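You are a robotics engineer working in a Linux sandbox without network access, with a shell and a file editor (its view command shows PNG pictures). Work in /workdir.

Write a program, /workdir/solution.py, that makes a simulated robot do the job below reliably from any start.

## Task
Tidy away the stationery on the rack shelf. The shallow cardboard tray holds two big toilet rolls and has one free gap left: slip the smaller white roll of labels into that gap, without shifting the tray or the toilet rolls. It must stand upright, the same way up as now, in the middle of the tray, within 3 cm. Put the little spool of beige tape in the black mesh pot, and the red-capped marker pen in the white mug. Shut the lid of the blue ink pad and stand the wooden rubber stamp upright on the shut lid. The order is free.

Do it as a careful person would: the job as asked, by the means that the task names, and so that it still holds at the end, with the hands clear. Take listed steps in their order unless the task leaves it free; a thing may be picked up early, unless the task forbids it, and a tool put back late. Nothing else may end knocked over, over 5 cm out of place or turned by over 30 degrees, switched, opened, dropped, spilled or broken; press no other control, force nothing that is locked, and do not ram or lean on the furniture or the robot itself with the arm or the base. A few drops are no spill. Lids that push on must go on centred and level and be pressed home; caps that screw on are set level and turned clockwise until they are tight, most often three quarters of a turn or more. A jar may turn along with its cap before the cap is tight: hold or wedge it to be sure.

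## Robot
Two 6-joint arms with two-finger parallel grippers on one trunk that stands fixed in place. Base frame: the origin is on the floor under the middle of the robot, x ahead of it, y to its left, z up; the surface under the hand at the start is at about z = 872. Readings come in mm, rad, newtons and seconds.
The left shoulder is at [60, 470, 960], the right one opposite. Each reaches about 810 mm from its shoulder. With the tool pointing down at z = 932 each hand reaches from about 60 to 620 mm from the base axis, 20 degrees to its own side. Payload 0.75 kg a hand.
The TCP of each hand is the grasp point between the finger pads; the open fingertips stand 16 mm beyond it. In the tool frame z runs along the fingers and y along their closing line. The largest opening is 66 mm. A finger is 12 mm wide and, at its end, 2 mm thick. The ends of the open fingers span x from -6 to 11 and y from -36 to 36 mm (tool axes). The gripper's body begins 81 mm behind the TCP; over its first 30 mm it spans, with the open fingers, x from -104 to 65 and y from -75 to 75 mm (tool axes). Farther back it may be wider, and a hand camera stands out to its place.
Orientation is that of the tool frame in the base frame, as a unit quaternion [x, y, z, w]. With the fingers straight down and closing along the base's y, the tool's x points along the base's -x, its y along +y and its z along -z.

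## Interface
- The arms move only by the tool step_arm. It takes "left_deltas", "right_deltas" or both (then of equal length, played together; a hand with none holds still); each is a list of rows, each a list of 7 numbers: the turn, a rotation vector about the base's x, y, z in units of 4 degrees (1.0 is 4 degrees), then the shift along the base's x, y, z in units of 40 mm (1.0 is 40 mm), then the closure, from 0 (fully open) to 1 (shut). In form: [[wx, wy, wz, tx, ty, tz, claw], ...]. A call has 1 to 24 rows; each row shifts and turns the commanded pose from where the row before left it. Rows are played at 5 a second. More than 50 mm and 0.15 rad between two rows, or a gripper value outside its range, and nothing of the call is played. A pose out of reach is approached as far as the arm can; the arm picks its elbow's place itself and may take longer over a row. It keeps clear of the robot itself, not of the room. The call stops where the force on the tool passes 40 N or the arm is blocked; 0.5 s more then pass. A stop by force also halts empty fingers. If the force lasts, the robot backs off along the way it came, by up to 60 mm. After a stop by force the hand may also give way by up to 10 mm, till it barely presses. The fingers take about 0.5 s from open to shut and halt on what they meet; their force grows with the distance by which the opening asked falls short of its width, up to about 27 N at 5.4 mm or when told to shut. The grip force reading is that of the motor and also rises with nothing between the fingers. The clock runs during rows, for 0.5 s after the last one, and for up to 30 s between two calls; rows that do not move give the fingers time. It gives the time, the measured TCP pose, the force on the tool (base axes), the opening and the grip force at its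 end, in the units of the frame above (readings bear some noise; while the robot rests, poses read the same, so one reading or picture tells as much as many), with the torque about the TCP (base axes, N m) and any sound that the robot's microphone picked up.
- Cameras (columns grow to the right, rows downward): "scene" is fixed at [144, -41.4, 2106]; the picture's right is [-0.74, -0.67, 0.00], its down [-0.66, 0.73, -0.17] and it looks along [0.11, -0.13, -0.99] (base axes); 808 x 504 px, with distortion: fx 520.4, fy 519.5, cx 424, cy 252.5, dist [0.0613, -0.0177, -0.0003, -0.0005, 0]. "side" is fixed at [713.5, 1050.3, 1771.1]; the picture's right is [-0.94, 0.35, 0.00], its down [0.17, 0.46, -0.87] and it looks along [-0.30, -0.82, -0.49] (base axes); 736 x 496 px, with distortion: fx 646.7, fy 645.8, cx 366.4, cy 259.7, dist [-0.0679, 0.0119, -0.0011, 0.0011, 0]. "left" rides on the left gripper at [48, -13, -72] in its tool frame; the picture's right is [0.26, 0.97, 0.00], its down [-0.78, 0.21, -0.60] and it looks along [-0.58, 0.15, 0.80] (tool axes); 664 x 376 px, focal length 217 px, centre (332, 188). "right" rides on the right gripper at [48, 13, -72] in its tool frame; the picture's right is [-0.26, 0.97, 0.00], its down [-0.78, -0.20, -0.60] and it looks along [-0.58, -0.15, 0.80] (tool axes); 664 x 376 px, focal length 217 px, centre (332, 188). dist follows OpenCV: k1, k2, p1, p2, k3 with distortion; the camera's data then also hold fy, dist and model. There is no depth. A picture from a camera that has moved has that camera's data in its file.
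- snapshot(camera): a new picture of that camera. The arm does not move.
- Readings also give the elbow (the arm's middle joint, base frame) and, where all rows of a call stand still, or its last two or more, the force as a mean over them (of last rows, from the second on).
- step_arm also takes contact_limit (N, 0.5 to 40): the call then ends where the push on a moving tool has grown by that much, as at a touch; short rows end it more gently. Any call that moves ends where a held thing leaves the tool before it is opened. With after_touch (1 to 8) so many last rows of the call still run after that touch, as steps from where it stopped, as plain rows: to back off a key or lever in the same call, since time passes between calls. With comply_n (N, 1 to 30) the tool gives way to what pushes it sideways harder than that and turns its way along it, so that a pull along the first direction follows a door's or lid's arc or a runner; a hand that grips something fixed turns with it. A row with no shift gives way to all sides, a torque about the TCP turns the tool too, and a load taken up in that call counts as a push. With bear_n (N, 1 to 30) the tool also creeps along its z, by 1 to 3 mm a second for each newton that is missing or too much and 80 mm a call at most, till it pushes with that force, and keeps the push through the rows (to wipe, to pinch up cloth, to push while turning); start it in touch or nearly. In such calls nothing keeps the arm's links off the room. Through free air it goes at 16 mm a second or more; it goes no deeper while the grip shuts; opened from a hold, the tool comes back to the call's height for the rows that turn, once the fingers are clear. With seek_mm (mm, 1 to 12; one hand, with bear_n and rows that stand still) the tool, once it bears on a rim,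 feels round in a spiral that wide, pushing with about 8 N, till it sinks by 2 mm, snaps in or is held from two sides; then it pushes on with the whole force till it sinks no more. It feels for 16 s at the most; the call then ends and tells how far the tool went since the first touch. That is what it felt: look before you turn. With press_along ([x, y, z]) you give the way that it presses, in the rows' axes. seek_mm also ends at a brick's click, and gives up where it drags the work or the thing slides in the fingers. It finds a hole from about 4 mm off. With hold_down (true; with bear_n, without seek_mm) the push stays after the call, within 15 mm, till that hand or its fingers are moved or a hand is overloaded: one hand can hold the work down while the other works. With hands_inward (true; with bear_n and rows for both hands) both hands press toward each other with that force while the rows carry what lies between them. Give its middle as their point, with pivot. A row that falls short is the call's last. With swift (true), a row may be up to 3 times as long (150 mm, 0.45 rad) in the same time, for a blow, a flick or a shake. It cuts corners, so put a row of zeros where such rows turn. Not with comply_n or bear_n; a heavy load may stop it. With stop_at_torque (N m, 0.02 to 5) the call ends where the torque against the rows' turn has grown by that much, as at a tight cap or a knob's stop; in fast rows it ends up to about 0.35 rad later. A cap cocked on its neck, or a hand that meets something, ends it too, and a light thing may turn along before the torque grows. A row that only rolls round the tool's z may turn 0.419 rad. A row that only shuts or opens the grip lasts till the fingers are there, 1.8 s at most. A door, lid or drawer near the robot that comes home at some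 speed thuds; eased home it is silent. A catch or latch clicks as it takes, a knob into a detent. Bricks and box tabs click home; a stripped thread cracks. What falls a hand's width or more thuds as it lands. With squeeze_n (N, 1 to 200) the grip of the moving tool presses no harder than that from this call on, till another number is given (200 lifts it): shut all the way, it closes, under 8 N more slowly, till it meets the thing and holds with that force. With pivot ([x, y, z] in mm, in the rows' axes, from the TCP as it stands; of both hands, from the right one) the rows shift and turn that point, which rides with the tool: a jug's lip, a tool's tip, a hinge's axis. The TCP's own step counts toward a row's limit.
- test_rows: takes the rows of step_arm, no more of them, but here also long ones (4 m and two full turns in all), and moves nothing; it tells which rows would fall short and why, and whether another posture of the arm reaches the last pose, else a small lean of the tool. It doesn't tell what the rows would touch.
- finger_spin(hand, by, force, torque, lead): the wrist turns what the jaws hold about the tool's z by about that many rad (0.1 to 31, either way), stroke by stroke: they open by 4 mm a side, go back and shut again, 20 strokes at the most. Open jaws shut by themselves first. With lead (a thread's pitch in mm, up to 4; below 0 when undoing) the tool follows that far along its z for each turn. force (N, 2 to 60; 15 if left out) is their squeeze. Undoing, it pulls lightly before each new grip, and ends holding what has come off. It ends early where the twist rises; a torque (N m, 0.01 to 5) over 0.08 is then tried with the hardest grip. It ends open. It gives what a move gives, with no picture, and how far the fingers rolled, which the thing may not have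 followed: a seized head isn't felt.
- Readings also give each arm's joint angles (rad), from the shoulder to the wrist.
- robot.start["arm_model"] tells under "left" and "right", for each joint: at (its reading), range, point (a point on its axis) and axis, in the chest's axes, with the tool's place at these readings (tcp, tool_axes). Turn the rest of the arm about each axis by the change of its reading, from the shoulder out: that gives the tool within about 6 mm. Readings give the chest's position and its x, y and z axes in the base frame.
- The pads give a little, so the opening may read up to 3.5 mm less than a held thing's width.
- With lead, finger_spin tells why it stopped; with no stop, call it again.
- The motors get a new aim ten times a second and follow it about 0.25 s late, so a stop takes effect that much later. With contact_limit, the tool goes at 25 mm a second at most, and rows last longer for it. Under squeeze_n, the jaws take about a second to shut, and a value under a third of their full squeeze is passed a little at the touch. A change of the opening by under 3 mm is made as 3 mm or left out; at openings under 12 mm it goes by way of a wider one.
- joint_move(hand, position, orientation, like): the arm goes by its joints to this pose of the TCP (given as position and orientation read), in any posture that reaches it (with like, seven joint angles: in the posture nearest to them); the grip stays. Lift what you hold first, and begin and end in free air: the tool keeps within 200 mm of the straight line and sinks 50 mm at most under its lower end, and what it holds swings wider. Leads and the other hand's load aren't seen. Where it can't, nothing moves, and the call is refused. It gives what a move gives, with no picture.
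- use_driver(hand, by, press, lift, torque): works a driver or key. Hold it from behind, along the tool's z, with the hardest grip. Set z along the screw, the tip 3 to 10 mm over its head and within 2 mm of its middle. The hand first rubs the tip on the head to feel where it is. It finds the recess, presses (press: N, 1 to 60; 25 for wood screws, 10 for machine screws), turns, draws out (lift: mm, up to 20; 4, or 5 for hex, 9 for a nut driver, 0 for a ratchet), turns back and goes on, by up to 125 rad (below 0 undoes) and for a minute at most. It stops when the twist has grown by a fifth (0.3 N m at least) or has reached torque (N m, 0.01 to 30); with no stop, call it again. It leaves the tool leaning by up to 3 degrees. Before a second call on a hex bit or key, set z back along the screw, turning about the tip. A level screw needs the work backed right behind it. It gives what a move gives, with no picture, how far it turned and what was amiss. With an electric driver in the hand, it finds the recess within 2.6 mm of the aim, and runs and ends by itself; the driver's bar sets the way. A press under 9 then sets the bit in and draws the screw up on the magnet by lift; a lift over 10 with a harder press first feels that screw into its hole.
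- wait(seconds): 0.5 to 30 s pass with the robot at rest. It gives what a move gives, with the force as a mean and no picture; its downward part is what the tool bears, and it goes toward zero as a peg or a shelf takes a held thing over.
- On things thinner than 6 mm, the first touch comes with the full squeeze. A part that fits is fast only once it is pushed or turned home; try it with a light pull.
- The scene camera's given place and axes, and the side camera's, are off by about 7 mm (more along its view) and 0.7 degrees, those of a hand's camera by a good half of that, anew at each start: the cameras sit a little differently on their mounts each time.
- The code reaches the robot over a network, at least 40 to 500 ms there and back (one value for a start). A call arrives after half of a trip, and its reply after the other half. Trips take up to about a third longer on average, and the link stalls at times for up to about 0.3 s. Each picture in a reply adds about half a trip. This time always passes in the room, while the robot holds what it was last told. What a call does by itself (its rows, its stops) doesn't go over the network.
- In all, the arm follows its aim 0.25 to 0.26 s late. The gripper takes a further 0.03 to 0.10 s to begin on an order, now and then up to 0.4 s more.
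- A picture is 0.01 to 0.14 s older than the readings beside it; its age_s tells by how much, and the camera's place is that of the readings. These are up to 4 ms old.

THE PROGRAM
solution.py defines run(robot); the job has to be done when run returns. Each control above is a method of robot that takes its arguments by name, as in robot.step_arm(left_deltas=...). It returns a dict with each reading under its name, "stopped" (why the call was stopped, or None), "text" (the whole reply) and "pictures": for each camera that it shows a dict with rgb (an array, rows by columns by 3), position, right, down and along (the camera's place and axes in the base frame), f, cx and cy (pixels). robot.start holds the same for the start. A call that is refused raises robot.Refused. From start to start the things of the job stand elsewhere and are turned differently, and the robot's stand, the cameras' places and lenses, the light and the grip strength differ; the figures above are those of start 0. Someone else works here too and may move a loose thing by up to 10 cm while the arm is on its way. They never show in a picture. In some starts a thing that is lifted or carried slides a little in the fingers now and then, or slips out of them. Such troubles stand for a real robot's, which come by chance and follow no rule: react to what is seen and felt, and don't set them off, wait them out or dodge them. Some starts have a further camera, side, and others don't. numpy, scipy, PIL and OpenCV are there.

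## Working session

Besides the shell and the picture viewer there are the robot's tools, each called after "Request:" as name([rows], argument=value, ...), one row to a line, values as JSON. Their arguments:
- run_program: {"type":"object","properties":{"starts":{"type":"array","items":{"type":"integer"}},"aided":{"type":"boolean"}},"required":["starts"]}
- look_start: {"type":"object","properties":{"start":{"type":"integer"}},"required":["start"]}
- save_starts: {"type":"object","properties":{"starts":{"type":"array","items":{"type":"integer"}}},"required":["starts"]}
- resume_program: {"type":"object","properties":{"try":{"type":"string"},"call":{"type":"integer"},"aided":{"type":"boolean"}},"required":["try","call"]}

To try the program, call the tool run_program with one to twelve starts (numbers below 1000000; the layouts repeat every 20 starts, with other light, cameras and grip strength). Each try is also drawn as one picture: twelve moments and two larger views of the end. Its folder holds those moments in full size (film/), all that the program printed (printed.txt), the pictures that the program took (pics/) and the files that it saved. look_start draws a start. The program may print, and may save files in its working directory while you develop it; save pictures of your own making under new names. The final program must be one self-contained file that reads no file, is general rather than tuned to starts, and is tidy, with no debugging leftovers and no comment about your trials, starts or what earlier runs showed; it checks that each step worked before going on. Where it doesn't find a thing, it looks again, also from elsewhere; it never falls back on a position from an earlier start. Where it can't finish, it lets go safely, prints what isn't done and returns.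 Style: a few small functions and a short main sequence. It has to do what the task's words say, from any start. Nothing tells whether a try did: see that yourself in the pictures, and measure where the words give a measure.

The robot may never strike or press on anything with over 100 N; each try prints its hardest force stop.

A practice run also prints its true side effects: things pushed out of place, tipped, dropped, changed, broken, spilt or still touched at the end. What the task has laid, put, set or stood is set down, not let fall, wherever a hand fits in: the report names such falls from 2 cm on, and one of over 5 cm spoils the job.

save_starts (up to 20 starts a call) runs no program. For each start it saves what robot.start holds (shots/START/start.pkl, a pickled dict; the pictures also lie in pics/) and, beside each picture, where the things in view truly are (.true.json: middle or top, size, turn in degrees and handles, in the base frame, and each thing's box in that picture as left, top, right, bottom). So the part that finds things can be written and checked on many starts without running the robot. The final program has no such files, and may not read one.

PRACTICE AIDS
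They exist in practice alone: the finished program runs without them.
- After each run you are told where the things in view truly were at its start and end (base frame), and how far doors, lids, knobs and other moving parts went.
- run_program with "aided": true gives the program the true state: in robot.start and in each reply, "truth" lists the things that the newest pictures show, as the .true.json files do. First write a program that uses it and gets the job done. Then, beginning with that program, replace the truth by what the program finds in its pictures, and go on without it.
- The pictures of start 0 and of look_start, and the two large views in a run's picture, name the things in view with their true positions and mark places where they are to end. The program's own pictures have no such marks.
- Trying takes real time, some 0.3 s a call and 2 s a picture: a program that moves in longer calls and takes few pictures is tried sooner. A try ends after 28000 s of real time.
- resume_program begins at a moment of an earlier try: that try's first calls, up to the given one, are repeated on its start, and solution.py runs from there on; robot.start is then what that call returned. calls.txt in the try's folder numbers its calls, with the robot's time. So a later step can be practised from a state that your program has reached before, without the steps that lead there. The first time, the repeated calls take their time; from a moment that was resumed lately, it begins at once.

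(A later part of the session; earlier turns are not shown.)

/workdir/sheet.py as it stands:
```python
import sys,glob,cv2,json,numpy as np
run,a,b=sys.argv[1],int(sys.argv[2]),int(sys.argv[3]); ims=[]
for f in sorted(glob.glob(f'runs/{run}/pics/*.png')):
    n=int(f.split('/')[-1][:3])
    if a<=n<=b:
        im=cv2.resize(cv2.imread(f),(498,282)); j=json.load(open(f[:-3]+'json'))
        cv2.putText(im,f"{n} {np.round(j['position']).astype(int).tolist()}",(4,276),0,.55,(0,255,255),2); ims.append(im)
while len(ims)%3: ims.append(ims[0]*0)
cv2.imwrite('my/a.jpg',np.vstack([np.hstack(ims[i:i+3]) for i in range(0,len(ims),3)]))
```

View /workdir/my/a.jpg

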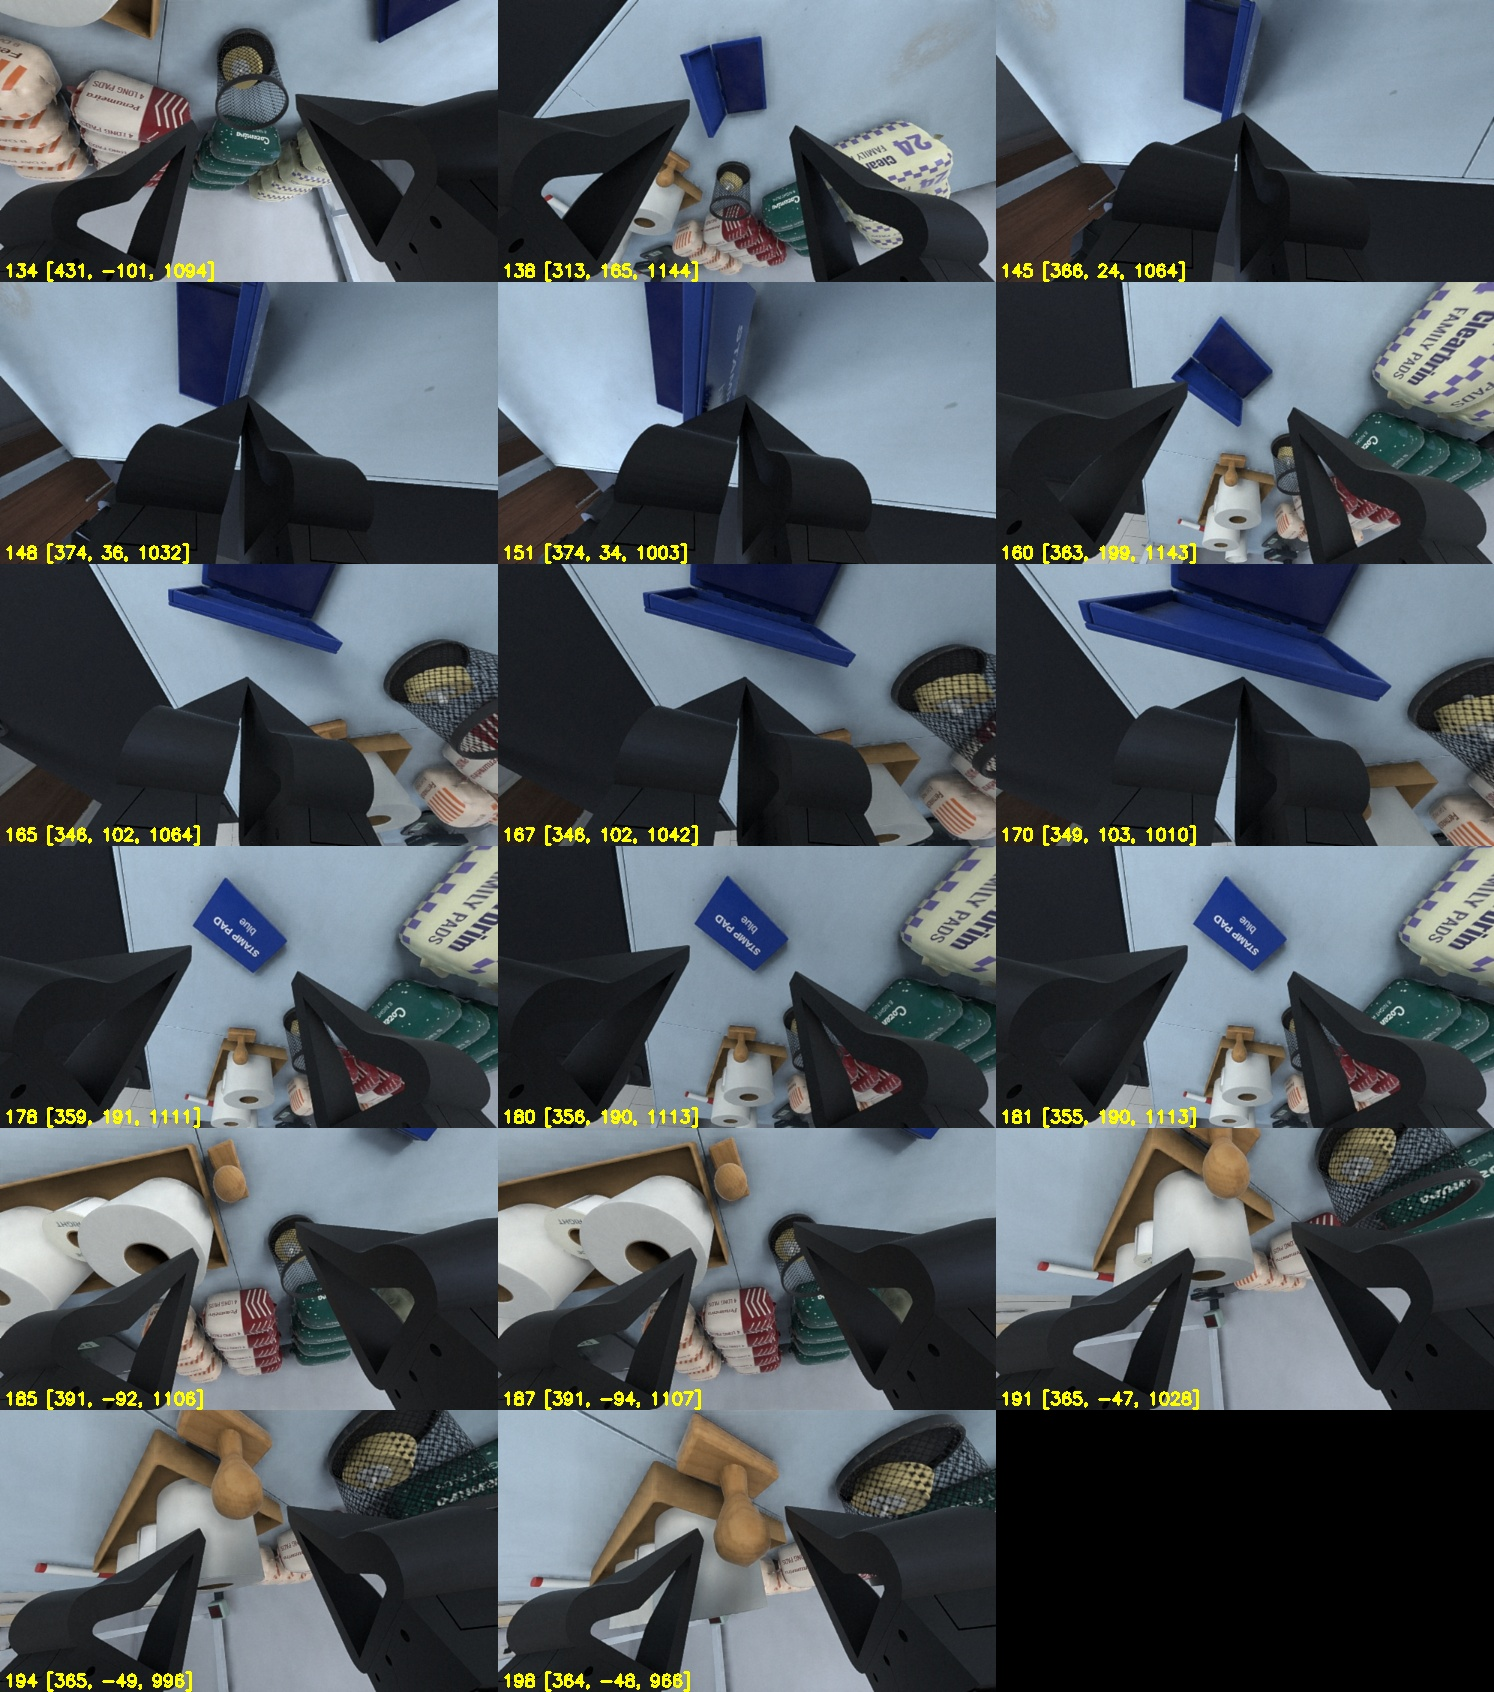

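Request:
run_program(starts=[282,283,284,285,286,287,288,289,290,291,297], aided=false)

```text
start 282: the program ran to its end; ended at 501 s after 227 calls; force stops 0; side effects: none; picture: runs/057_start282/film.png
truly, at the start (base frame, mm): label roll middle [288.0, -322.0, 898.0], turned 84.0 degrees; delivery tray top [470.0, -296.0, 876.0], turned -90.0 degrees; tape roll on its spool middle [268.0, -213.0, 893.0], turned 137.0 degrees; pen pot middle [552.0, -27.0, 921.0], turned -157.0 degrees; marker pen middle [274.0, -516.0, 881.0], turned 87.0 degrees; mug middle [458.0, -516.0, 919.0], turned 174.0 degrees; ink pad lid middle [364.0, 80.0, 916.0], turned to 100.2 degrees (shut 0.0, open 180.0); rubber stamp middle [379.0, -5.0, 911.0], turned 173.0 degrees; ink pad middle [388.0, 122.0, 879.0], turned 150.0 degrees; toilet roll middle [470.0, -206.0, 925.0], turned -90.0 degrees; toilet roll middle [470.0, -386.0, 925.0], turned -90.0 degrees; cardboard tray middle [470.0, -296.0, 887.0], turned -90.0 degrees; day pad pack middle [660.0, -296.0, 914.0], turned -87.0 degrees
truly, at the end (base frame, mm): label roll middle [455.0, -294.0, 902.0], turned -108.0 degrees; delivery tray top [470.0, -296.0, 876.0], turned -90.0 degrees; tape roll on its spool middle [559.0, -28.0, 896.0], turned 24.0 degrees; pen pot middle [552.0, -27.0, 921.0], turned -157.0 degrees; marker pen middle [474.0, -519.0, 946.0], turned 45.0 degrees; mug middle [458.0, -516.0, 919.0], turned 174.0 degrees; ink pad lid middle [389.0, 121.0, 887.0], turned to -0.0 degrees (shut 0.0, open 180.0); rubber stamp middle [394.0, 118.0, 928.0], turned 148.0 degrees; ink pad middle [389.0, 121.0, 879.0], turned 150.0 degrees; toilet roll middle [470.0, -386.0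, 925.0], turned -90.0 degrees; cardboard tray middle [470.0, -296.0, 887.0], turned -90.0 degrees; toilet roll middle [470.0, -206.0, 925.0], turned -90.0 degrees
truly, parts that move: ink pad lid turns from 0 (shut) to 180 (open) degrees: 100.2 at the start, -0 to 100.2 on the way, -0 at the end; bench scale tare button slides from 0 (shut) to 2 (open) mm: -0 at the start, -0 to -0 on the way, -0 at the end
all done

start 283: the program ran to its end; ended at 503 s after 223 calls; force stops 0; side effects: none; picture: runs/057_start283/film.png
truly, at the start (base frame, mm): label roll middle [284.0, -342.0, 898.0], turned 8.0 degrees; delivery tray top [470.0, -306.0, 876.0], turned -90.0 degrees; tape roll on its spool middle [270.0, -183.0, 893.0], turned -169.0 degrees; pen pot middle [546.0, -46.0, 921.0], turned 151.0 degrees; marker pen middle [293.0, -632.0, 881.0], turned 53.0 degrees; mug middle [556.0, -637.0, 919.0], turned -67.0 degrees; ink pad lid middle [423.0, 112.0, 916.0], turned to 100.2 degrees (shut 0.0, open 180.0); rubber stamp middle [271.0, -89.0, 911.0], turned -6.0 degrees; ink pad middle [376.0, 124.0, 879.0], turned -105.0 degrees; toilet roll middle [470.0, -216.0, 925.0], turned -90.0 degrees; toilet roll middle [470.0, -396.0, 925.0], turned -90.0 degrees; cardboard tray middle [470.0, -306.0, 887.0], turned -90.0 degrees; day pad pack middle [660.0, -307.0, 914.0], turned -87.0 degrees; long pad pack middle [659.0, -163.0, 913.0], turned -92.0 degrees
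truly, at the end (base frame, mm): label roll middle [452.0, -307.0, 902.0], turned -178.0 degrees; delivery tray top [470.0, -306.0, 876.0], turned -90.0 degrees; tape roll on its spool middle [555.0, -44.0, 896.0], turned 172.0 degrees; pen pot middle [546.0, -46.0, 921.0], turned 151.0 degrees; marker pen middle [570.0, -616.0, 945.0], turned -174.0 degrees; mug middle [556.0, -637.0, 919.0], turned -67.0 degrees; ink pad lid middle [374.0, 125.0, 887.0], turned to -0.0 degrees (shut 0.0, open 180.0); rubber stamp middle [375.0, 127.0, 928.0], turned 74.0 degrees; ink pad middle [374.0, 125.0, 879.0], turned -105.0 degrees; toilet roll middle [470.0, -396.0, 925.0], turned -90.0 degrees; cardboard tray middle [470.0, -306.0, 887.0], turned -90.0 degrees; toilet roll middle [470.0, -216.0, 925.0], turned -90.0 degrees
truly, parts that move: ink pad lid turns from 0 (shut) to 180 (open) degrees: 100.2 at the start, -0 to 100.2 on the way, -0 at the end; bench scale tare button slides from 0 (shut) to 2 (open) mm: -0 at the start, -0 to -0 on the way, -0 at the end; scanner power switch turns from -10 (shut) to 10 (open) degrees: -10 at the start, -10 to -10 on the way, -10 at the end
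all done

start 284: the program ran to its end; ended at 565 s after 231 calls; force stops 0; side effects: none; picture: runs/057_start284/film.png
truly, at the start (base frame, mm): label roll middle [282.0, -330.0, 898.0], turned -145.0 degrees; delivery tray top [473.0, -306.0, 876.0], turned -91.0 degrees; tape roll on its spool middle [292.0, -196.0, 893.0], turned 164.0 degrees; pen pot middle [556.0, -24.0, 921.0], turned 170.0 degrees; marker pen middle [399.0, -560.0, 881.0], turned 138.0 degrees; mug middle [560.0, -551.0, 919.0], turned -36.0 degrees; ink pad lid middle [390.0, 105.0, 916.0], turned to 100.2 degrees (shut 0.0, open 180.0); rubber stamp middle [392.0, -70.0, 911.0], turned 170.0 degrees; ink pad middle [428.0, 74.0, 879.0], turned 50.0 degrees; toilet roll middle [474.0, -216.0, 925.0], turned -91.0 degrees; toilet roll middle [472.0, -396.0, 925.0], turned -91.0 degrees; cardboard tray middle [473.0, -306.0, 887.0], turned -91.0 degrees
truly, at the end (base frame, mm): label roll middle [457.0, -307.0, 902.0], turned -136.0 degrees; tape roll on its spool middle [561.0, -29.0, 896.0], turned -93.0 degrees; pen pot middle [556.0, -24.0, 921.0], turned 170.0 degrees; marker pen middle [550.0, -539.0, 946.0], turned 47.0 degrees; mug middle [560.0, -551.0, 919.0], turned -36.0 degrees; ink pad lid middle [430.0, 72.0, 887.0], turned to -0.0 degrees (shut 0.0, open 180.0); rubber stamp middle [430.0, 73.0, 928.0], turned -130.0 degrees; ink pad middle [430.0, 72.0, 879.0], turned 50.0 degrees; toilet roll middle [472.0, -396.0, 925.0], turned -91.0 degrees; cardboard tray middle [473.0, -306.0, 887.0], turned -91.0 degrees; toilet roll middle [474.0, -216.0, 925.0], turned -91.0 degrees
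truly, parts that move: ink pad lid turns from 0 (shut) to 180 (open) degrees: 100.2 at the start, -0 to 100.2 on the way, -0 at the end; bench scale tare button slides from 0 (shut) to 2 (open) mm: -0 at the start, -0 to -0 on the way, -0 at the end; scanner power switch turns from -10 (shut) to 10 (open) degrees: -10 at the start, -10 to -10 on the way, -10 at the end
all done

start 285: the program ran to its end; ended at 491 s after 229 calls; force stops 0; side effects: none; picture: runs/057_start285/film.png
truly, at the start (base frame, mm): label roll middle [320.0, -336.0, 898.0], turned -107.0 degrees; delivery tray top [470.0, -289.0, 876.0], turned -90.0 degrees; tape roll on its spool middle [326.0, -239.0, 893.0], turned -180.0 degrees; pen pot middle [562.0, -16.0, 921.0], turned 169.0 degrees; marker pen middle [338.0, -511.0, 881.0], turned -5.0 degrees; mug middle [534.0, -562.0, 919.0], turned -22.0 degrees; ink pad lid middle [383.0, 26.0, 916.0], turned to 100.2 degrees (shut 0.0, open 180.0); rubber stamp middle [285.0, -150.0, 911.0], turned -88.0 degrees; ink pad middle [364.0, 71.0, 879.0], turned -158.0 degrees; toilet roll middle [470.0, -379.0, 925.0], turned -90.0 degrees; toilet roll middle [470.0, -199.0, 925.0], turned -90.0 degrees; cardboard tray middle [470.0, -289.0, 887.0], turned -90.0 degrees; day pad pack middle [660.0, -290.0, 914.0], turned -87.0 degrees
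truly, at the end (base frame, mm): label roll middle [454.0, -290.0, 902.0], turned 167.0 degrees; delivery tray top [470.0, -289.0, 876.0], turned -90.0 degrees; tape roll on its spool middle [558.0, -10.0, 896.0], turned 107.0 degrees; pen pot middle [562.0, -16.0, 921.0], turned 169.0 degrees; marker pen middle [517.0, -553.0, 946.0], turned 33.0 degrees; mug middle [534.0, -562.0, 919.0], turned -22.0 degrees; ink pad lid middle [361.0, 73.0, 887.0], turned to -0.0 degrees (shut 0.0, open 180.0); rubber stamp middle [363.0, 77.0, 928.0], turned -80.0 degrees; ink pad middle [361.0, 73.0, 879.0], turned -158.0 degrees; toilet roll middle [470.0, -379.0, 925.0], turned -90.0 degrees; cardboard tray middle [470.0, -289.0, 887.0], turned -90.0 degrees; toilet roll middle [470.0, -199.0, 925.0], turned -90.0 degrees
truly, parts that move: ink pad lid turns from 0 (shut) to 180 (open) degrees: 100.2 at the start, -0 to 100.2 on the way, -0 at the end; bench scale tare button slides from 0 (shut) to 2 (open) mm: -0 at the start, -0 to -0 on the way, -0 at the end; scanner power switch turns from -10 (shut) to 10 (open) degrees: -10 at the start, -10 to -10 on the way, -10 at the end
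all done

start 286: the program ran to its end; ended at 512 s after 218 calls; force stops 0; side effects: none; picture: runs/057_start286/film.png
truly, at the start (base frame, mm): label roll middle [340.0, -343.0, 898.0], turned 94.0 degrees; delivery tray top [470.0, -314.0, 876.0], turned -90.0 degrees; tape roll on its spool middle [274.0, -203.0, 893.0], turned 38.0 degrees; pen pot middle [540.0, -62.0, 921.0], turned -112.0 degrees; marker pen middle [405.0, -551.0, 881.0], turned -83.0 degrees; mug middle [497.0, -558.0, 919.0], turned 109.0 degrees; ink pad lid middle [358.0, 71.0, 916.0], turned to 100.2 degrees (shut 0.0, open 180.0); rubber stamp middle [303.0, -54.0, 911.0], turned 4.0 degrees; ink pad middle [367.0, 23.0, 879.0], turned 11.0 degrees; toilet roll middle [470.0, -404.0, 925.0], turned -90.0 degrees; toilet roll middle [470.0, -224.0, 925.0], turned -90.0 degrees; cardboard tray middle [470.0, -314.0, 887.0], turned -90.0 degrees
truly, at the end (base frame, mm): label roll middle [454.0, -315.0, 902.0], turned 101.0 degrees; delivery tray top [470.0, -314.0, 876.0], turned -90.0 degrees; tape roll on its spool middle [535.0, -69.0, 896.0], turned -118.0 degrees; pen pot middle [540.0, -62.0, 921.0], turned -112.0 degrees; marker pen middle [501.0, -575.0, 946.0], turned 46.0 degrees; mug middle [497.0, -558.0, 919.0], turned 109.0 degrees; ink pad lid middle [368.0, 20.0, 887.0], turned to -0.0 degrees (shut 0.0, open 180.0); rubber stamp middle [369.0, 22.0, 928.0], turned 13.0 degrees; ink pad middle [368.0, 20.0, 879.0], turned 11.0 degrees; toilet roll middle [470.0, -404.0, 925.0], turned -90.0 degrees; cardboard tray middle [470.0, -314.0, 887.0], turned -90.0 degrees; toilet roll middle [470.0, -224.0, 925.0], turned -90.0 degrees
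truly, parts that move: ink pad lid turns from 0 (shut) to 180 (open) degrees: 100.2 at the start, -0 to 100.2 on the way, -0 at the end; bench scale tare button slides from 0 (shut) to 2 (open) mm: -0 at the start, -0 to -0 on the way, -0 at the end; soap pump slides from 0 (shut) to 13 (open) mm: -0 at the start, -0 to -0 on the way, -0 at the end; scanner power switch turns from -10 (shut) to 10 (open) degrees: -10 at the start, -10 to -10 on the way, -10 at the end
all done

start 287: the program ran to its end; ended at 519 s after 226 calls; force stops 0; side effects: none; picture: runs/057_start287/film.png
truly, at the start (base frame, mm): label roll middle [273.0, -349.0, 898.0], turned 161.0 degrees; delivery tray top [470.0, -320.0, 876.0], turned -90.0 degrees; tape roll on its spool middle [265.0, -257.0, 893.0], turned 32.0 degrees; pen pot middle [541.0, -103.0, 921.0], turned -80.0 degrees; marker pen middle [359.0, -388.0, 881.0], turned -94.0 degrees; mug middle [452.0, -538.0, 919.0], turned -176.0 degrees; ink pad lid middle [490.0, 91.0, 916.0], turned to 100.2 degrees (shut 0.0, open 180.0); rubber stamp middle [397.0, -76.0, 911.0], turned 51.0 degrees; ink pad middle [460.0, 52.0, 879.0], turned -37.0 degrees; toilet roll middle [470.0, -410.0, 925.0], turned -90.0 degrees; toilet roll middle [470.0, -230.0, 925.0], turned -90.0 degrees; cardboard tray middle [470.0, -320.0, 887.0], turned -90.0 degrees; day pad pack middle [660.0, -320.0, 914.0], turned -87.0 degrees
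truly, at the end (base frame, mm): label roll middle [453.0, -320.0, 902.0], turned -10.0 degrees; delivery tray top [470.0, -320.0, 876.0], turned -90.0 degrees; tape roll on its spool middle [535.0, -108.0, 896.0], turned 21.0 degrees; pen pot middle [541.0, -103.0, 921.0], turned -80.0 degrees; marker pen middle [472.0, -539.0, 946.0], turned 30.0 degrees; mug middle [452.0, -538.0, 919.0], turned -176.0 degrees; ink pad lid middle [460.0, 52.0, 887.0], turned to -0.0 degrees (shut 0.0, open 180.0); rubber stamp middle [462.0, 52.0, 928.0], turned 112.0 degrees; ink pad middle [460.0, 52.0, 879.0], turned -37.0 degrees; toilet roll middle [470.0, -410.0, 925.0], turned -90.0 degrees; cardboard tray middle [470.0, -320.0, 887.0], turned -90.0 degrees; toilet roll middle [470.0, -230.0, 925.0], turned -90.0 degrees
truly, parts that move: ink pad lid turns from 0 (shut) to 180 (open) degrees: 100.2 at the start, -0 to 100.2 on the way, -0 at the end; bench scale tare button slides from 0 (shut) to 2 (open) mm: -0 at the start, -0 to -0 on the way, -0 at the end
setback: the label roll has moved
all done

start 288: the program ran to its end; ended at 459 s after 212 calls; force stops 0; side effects: none; picture: runs/057_start288/film.png
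truly, at the start (base frame, mm): label roll middle [299.0, -302.0, 898.0], turned 140.0 degrees; delivery tray top [470.0, -280.0, 876.0], turned -90.0 degrees; tape roll on its spool middle [275.0, -158.0, 893.0], turned 0.0 degrees; pen pot middle [533.0, -31.0, 921.0], turned -104.0 degrees; marker pen middle [313.0, -517.0, 881.0], turned -25.0 degrees; mug middle [516.0, -576.0, 919.0], turned -149.0 degrees; ink pad lid middle [346.0, 115.0, 916.0], turned to 100.2 degrees (shut 0.0, open 180.0); rubber stamp middle [350.0, -85.0, 911.0], turned -79.0 degrees; ink pad middle [309.0, 147.0, 879.0], turned -131.0 degrees; toilet roll middle [470.0, -370.0, 925.0], turned -90.0 degrees; toilet roll middle [470.0, -190.0, 925.0], turned -90.0 degrees; cardboard tray middle [470.0, -280.0, 887.0], turned -90.0 degrees
truly, at the end (base frame, mm): label roll middle [453.0, -280.0, 902.0], turned -50.0 degrees; tape roll on its spool middle [534.0, -40.0, 896.0], turned 88.0 degrees; pen pot middle [533.0, -31.0, 921.0], turned -104.0 degrees; marker pen middle [531.0, -566.0, 946.0], turned 32.0 degrees; mug middle [516.0, -576.0, 919.0], turned -149.0 degrees; ink pad lid middle [309.0, 147.0, 887.0], turned to -0.0 degrees (shut 0.0, open 180.0); rubber stamp middle [310.0, 150.0, 928.0], turned 49.0 degrees; ink pad middle [309.0, 147.0, 879.0], turned -131.0 degrees; toilet roll middle [470.0, -370.0, 925.0], turned -90.0 degrees; cardboard tray middle [470.0, -280.0, 887.0], turned -90.0 degrees; toilet roll middle [470.0, -190.0, 925.0], turned -90.0 degrees
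truly, parts that move: ink pad lid turns from 0 (shut) to 180 (open) degrees: 100.2 at the start, -0 to 100.2 on the way, -0 at the end; bench scale tare button slides from 0 (shut) to 2 (open) mm: -0 at the start, -0 to -0 on the way, -0 at the end; scanner power switch turns from -10 (shut) to 10 (open) degrees: -10 at the start, -10 to -10 on the way, -10 at the end
all done

start 289: the program ran to its end; ended at 504 s after 228 calls; force stops 0; side effects: none; picture: runs/057_start289/film.png
truly, at the start (base frame, mm): label roll middle [351.0, -288.0, 898.0], turned 152.0 degrees; delivery tray top [488.0, -250.0, 876.0], turned -90.0 degrees; tape roll on its spool middle [292.0, -182.0, 893.0], turned -174.0 degrees; pen pot middle [536.0, -17.0, 921.0], turned -125.0 degrees; marker pen middle [312.0, -447.0, 881.0], turned -171.0 degrees; mug middle [475.0, -497.0, 919.0], turned 29.0 degrees; ink pad lid middle [379.0, -1.0, 916.0], turned to 100.2 degrees (shut 0.0, open 180.0); rubber stamp middle [244.0, 1.0, 911.0], turned -93.0 degrees; ink pad middle [355.0, 42.0, 879.0], turned -151.0 degrees; toilet roll middle [488.0, -340.0, 925.0], turned -90.0 degrees; toilet roll middle [488.0, -160.0, 925.0], turned -90.0 degrees; cardboard tray middle [488.0, -250.0, 887.0], turned -90.0 degrees; family pad pack middle [637.0, 285.0, 924.0], turned -93.0 degrees
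truly, at the end (base frame, mm): label roll middle [474.0, -250.0, 902.0], turned 168.0 degrees; tape roll on its spool middle [533.0, -21.0, 896.0], turned -54.0 degrees; pen pot middle [536.0, -17.0, 921.0], turned -125.0 degrees; marker pen middle [462.0, -502.0, 946.0], turned 41.0 degrees; mug middle [475.0, -497.0, 919.0], turned 29.0 degrees; ink pad lid middle [354.0, 43.0, 887.0], turned to -0.0 degrees (shut 0.0, open 180.0); rubber stamp middle [353.0, 44.0, 928.0], turned -151.0 degrees; ink pad middle [354.0, 43.0, 879.0], turned -151.0 degrees; toilet roll middle [488.0, -340.0, 925.0], turned -90.0 degrees; cardboard tray middle [488.0, -250.0, 887.0], turned -90.0 degrees; toilet roll middle [488.0, -160.0, 925.0], turned -90.0 degrees
truly, parts that move: ink pad lid turns from 0 (shut) to 180 (open) degrees: 100.2 at the start, -0 to 100.2 on the way, -0 at the end; bench scale tare button slides from 0 (shut) to 2 (open) mm: -0 at the start, -0 to -0 on the way, -0 at the end
setback: the label roll has moved
all done

start 290: the program ran to its end; ended at 593 s after 281 calls; force stops 0; side effects: none; picture: runs/057_start290/film.png
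truly, at the start (base frame, mm): label roll middle [285.0, -286.0, 898.0], turned 98.0 degrees; delivery tray top [470.0, -268.0, 876.0], turned -90.0 degrees; tape roll on its spool middle [347.0, -170.0, 893.0], turned -17.0 degrees; pen pot middle [561.0, -28.0, 921.0], turned -132.0 degrees; marker pen middle [366.0, -577.0, 881.0], turned 40.0 degrees; mug middle [555.0, -593.0, 919.0], turned -52.0 degrees; ink pad lid middle [400.0, 124.0, 916.0], turned to 100.2 degrees (shut 0.0, open 180.0); rubber stamp middle [273.0, -106.0, 911.0], turned 9.0 degrees; ink pad middle [423.0, 167.0, 879.0], turned 152.0 degrees; toilet roll middle [470.0, -178.0, 925.0], turned -90.0 degrees; toilet roll middle [470.0, -358.0, 925.0], turned -90.0 degrees; cardboard tray middle [470.0, -268.0, 887.0], turned -90.0 degrees; family pad pack middle [619.0, 267.0, 924.0], turned -93.0 degrees
truly, at the end (base frame, mm): label roll middle [453.0, -268.0, 902.0], turned 167.0 degrees; delivery tray top [470.0, -268.0, 876.0], turned -90.0 degrees; tape roll on its spool middle [561.0, -22.0, 896.0], turned 96.0 degrees; pen pot middle [561.0, -28.0, 921.0], turned -132.0 degrees; marker pen middle [538.0, -596.0, 946.0], turned -97.0 degrees; mug middle [555.0, -593.0, 919.0], turned -52.0 degrees; ink pad lid middle [423.0, 168.0, 887.0], turned to -0.0 degrees (shut 0.0, open 180.0); rubber stamp middle [422.0, 168.0, 928.0], turned -30.0 degrees; ink pad middle [423.0, 168.0, 879.0], turned 152.0 degrees; toilet roll middle [470.0, -358.0, 925.0], turned -90.0 degrees; cardboard tray middle [470.0, -268.0, 887.0], turned -90.0 degrees; toilet roll middle [470.0, -178.0, 925.0], turned -90.0 degrees; family pad pack middle [619.0, 267.0, 924.0], turned -93.0 degrees
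truly, parts that move: ink pad lid turns from 0 (shut) to 180 (open) degrees: 100.2 at the start, -0 to 100.2 on the way, -0 at the end; bench scale tare button slides from 0 (shut) to 2 (open) mm: -0 at the start, -0 to -0 on the way, -0 at the end; scanner power switch turns from -10 (shut) to 10 (open) degrees: -10 at the start, -10 to -10 on the way, -10 at the end
setback: the label roll is not to be seen
setback: the marker pen has slipped out of the fingers
setback: the marker pen has to be taken again
setback: the marker pen has slipped out of the fingers
setback: the marker pen has to be taken again
all done

start 291: the program ran to its end; ended at 602 s after 255 calls; force stops 0; side effects: none; picture: runs/057_start291/film.png
truly, at the start (base frame, mm): label roll middle [288.0, -326.0, 898.0], turned -5.0 degrees; delivery tray top [470.0, -287.0, 876.0], turned -90.0 degrees; tape roll on its spool middle [279.0, -206.0, 893.0], turned 46.0 degrees; pen pot middle [554.0, -54.0, 921.0], turned -63.0 degrees; marker pen middle [386.0, -529.0, 881.0], turned -160.0 degrees; mug middle [630.0, -514.0, 919.0], turned 95.0 degrees; ink pad lid middle [464.0, 118.0, 916.0], turned to 100.2 degrees (shut 0.0, open 180.0); rubber stamp middle [340.0, -110.0, 911.0], turned -168.0 degrees; ink pad middle [510.0, 137.0, 879.0], turned 112.0 degrees; toilet roll middle [470.0, -377.0, 925.0], turned -90.0 degrees; toilet roll middle [470.0, -197.0, 925.0], turned -90.0 degrees; cardboard tray middle [470.0, -287.0, 887.0], turned -90.0 degrees
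truly, at the end (base frame, mm): label roll middle [452.0, -287.0, 902.0], turned 159.0 degrees; delivery tray top [470.0, -287.0, 876.0], turned -90.0 degrees; tape roll on its spool middle [554.0, -57.0, 896.0], turned -89.0 degrees; pen pot middle [554.0, -54.0, 921.0], turned -63.0 degrees; marker pen middle [632.0, -535.0, 946.0], turned 53.0 degrees; mug middle [630.0, -514.0, 919.0], turned 95.0 degrees; ink pad lid middle [512.0, 136.0, 887.0], turned to -0.0 degrees (shut 0.0, open 180.0); rubber stamp middle [514.0, 136.0, 928.0], turned -72.0 degrees; ink pad middle [512.0, 136.0, 879.0], turned 112.0 degrees; toilet roll middle [470.0, -377.0, 925.0], turned -90.0 degrees; cardboard tray middle [470.0, -287.0, 887.0], turned -90.0 degrees; toilet roll middle [470.0, -197.0, 925.0], turned -90.0 degrees
truly, parts that move: ink pad lid turns from 0 (shut) to 180 (open) degrees: 100.2 at the start, -0 to 100.2 on the way, -0 at the end; bench scale tare button slides from 0 (shut) to 2 (open) mm: -0 at the start, -0 to -0 on the way, -0 at the end; green flask button slides from 0 (shut) to 3 (open) mm: -0 at the start, -0 to -0 on the way, -0 at the end; scanner power switch turns from -10 (shut) to 10 (open) degrees: -10 at the start, -10 to -10 on the way, -10 at the end
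setback: the marker pen is not to be seen
all done

start 297: the program ran to its end; ended at 551 s after 247 calls; force stops 0; side effects: none; picture: runs/057_start297/film.png
truly, at the start (base frame, mm): label roll middle [330.0, -280.0, 898.0], turned -90.0 degrees; delivery tray top [470.0, -250.0, 876.0], turned -90.0 degrees; tape roll on its spool middle [320.0, -180.0, 893.0], turned -90.0 degrees; pen pot middle [550.0, -30.0, 921.0], turned -90.0 degrees; marker pen middle [340.0, -450.0, 881.0], turned -90.0 degrees; mug middle [510.0, -508.0, 919.0], turned -90.0 degrees; ink pad lid middle [433.0, 30.0, 916.0], turned to 100.2 degrees (shut 0.0, open 180.0); rubber stamp middle [300.0, -80.0, 911.0], turned -90.0 degrees; ink pad middle [384.0, 30.0, 879.0], turned -90.0 degrees; toilet roll middle [470.0, -340.0, 925.0], turned -90.0 degrees; toilet roll middle [470.0, -160.0, 925.0], turned -90.0 degrees; cardboard tray middle [470.0, -250.0, 887.0], turned -90.0 degrees; family pad pack middle [619.0, 285.0, 924.0], turned -93.0 degrees; day pad pack middle [660.0, -250.0, 914.0], turned -87.0 degrees
truly, at the end (base frame, mm): label roll middle [453.0, -249.0, 902.0], turned -75.0 degrees; tape roll on its spool middle [558.0, -25.0, 897.0], turned -168.0 degrees; pen pot middle [550.0, -30.0, 921.0], turned -90.0 degrees; marker pen middle [509.0, -488.0, 946.0], turned 68.0 degrees; mug middle [510.0, -508.0, 919.0], turned -90.0 degrees; ink pad lid middle [382.0, 30.0, 887.0], turned to -0.0 degrees (shut 0.0, open 180.0); rubber stamp middle [384.0, 31.0, 928.0], turned -92.0 degrees; ink pad middle [382.0, 30.0, 879.0], turned -90.0 degrees; toilet roll middle [470.0, -340.0, 925.0], turned -90.0 degrees; cardboard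 tray middle [470.0, -250.0, 887.0], turned -90.0 degrees; toilet roll middle [470.0, -160.0, 925.0], turned -90.0 degrees; family pad pack middle [619.0, 285.0, 924.0], turned -93.0 degrees
truly, parts that move: ink pad lid turns from 0 (shut) to 180 (open) degrees: 100.2 at the start, -0 to 100.2 on the way, -0 at the end; bench scale tare button slides from 0 (shut) to 2 (open) mm: -0 at the start, -0 to -0 on the way, -0 at the end
setback: the label roll has moved
setback: the marker pen has slipped out of the fingers
setback: the marker pen has to be taken again
all done
```

```bash
cd /workdir && python - <<'E'
import cv2,glob,numpy as np
ims=[]
for d in sorted(glob.glob('runs/057_*')):
    im=cv2.imread(d+'/film.png')[600:1000,0:640][100:330,150:590]; cv2.putText(im,d[-3:],(4,20),0,.7,(0,255,255),2); ims.append(im)
ims.append(ims[0]*0)
cv2.imwrite('my/b.jpg',np.vstack([np.hstack(ims[i:i+3]) for i in range(0,12,3)]))
E
python sheet.py 057_start290 228 305
```

```text
(no output)
```

View /workdir/my/b.jpg

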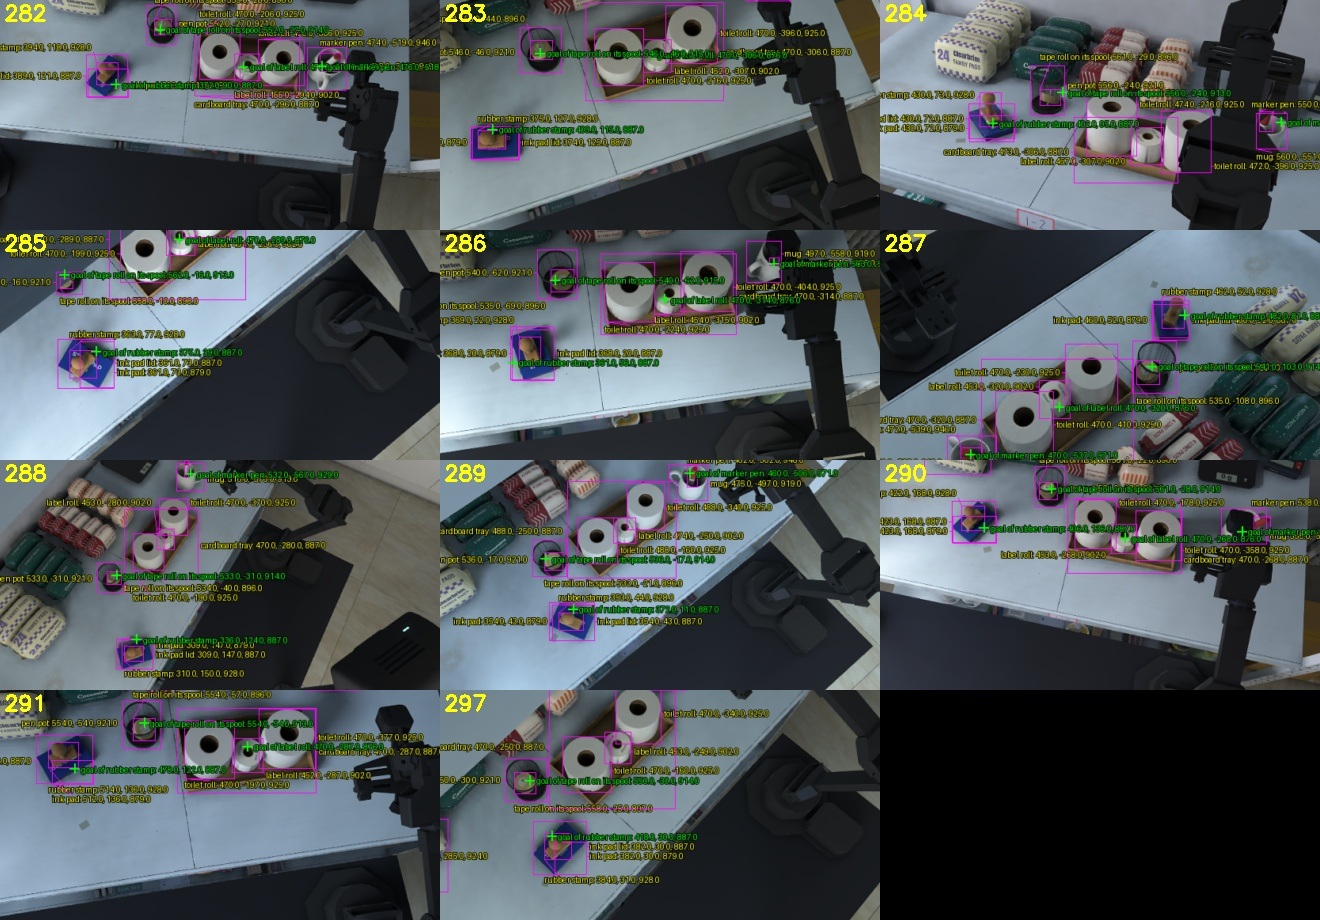

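View /workdir/my/a.jpg

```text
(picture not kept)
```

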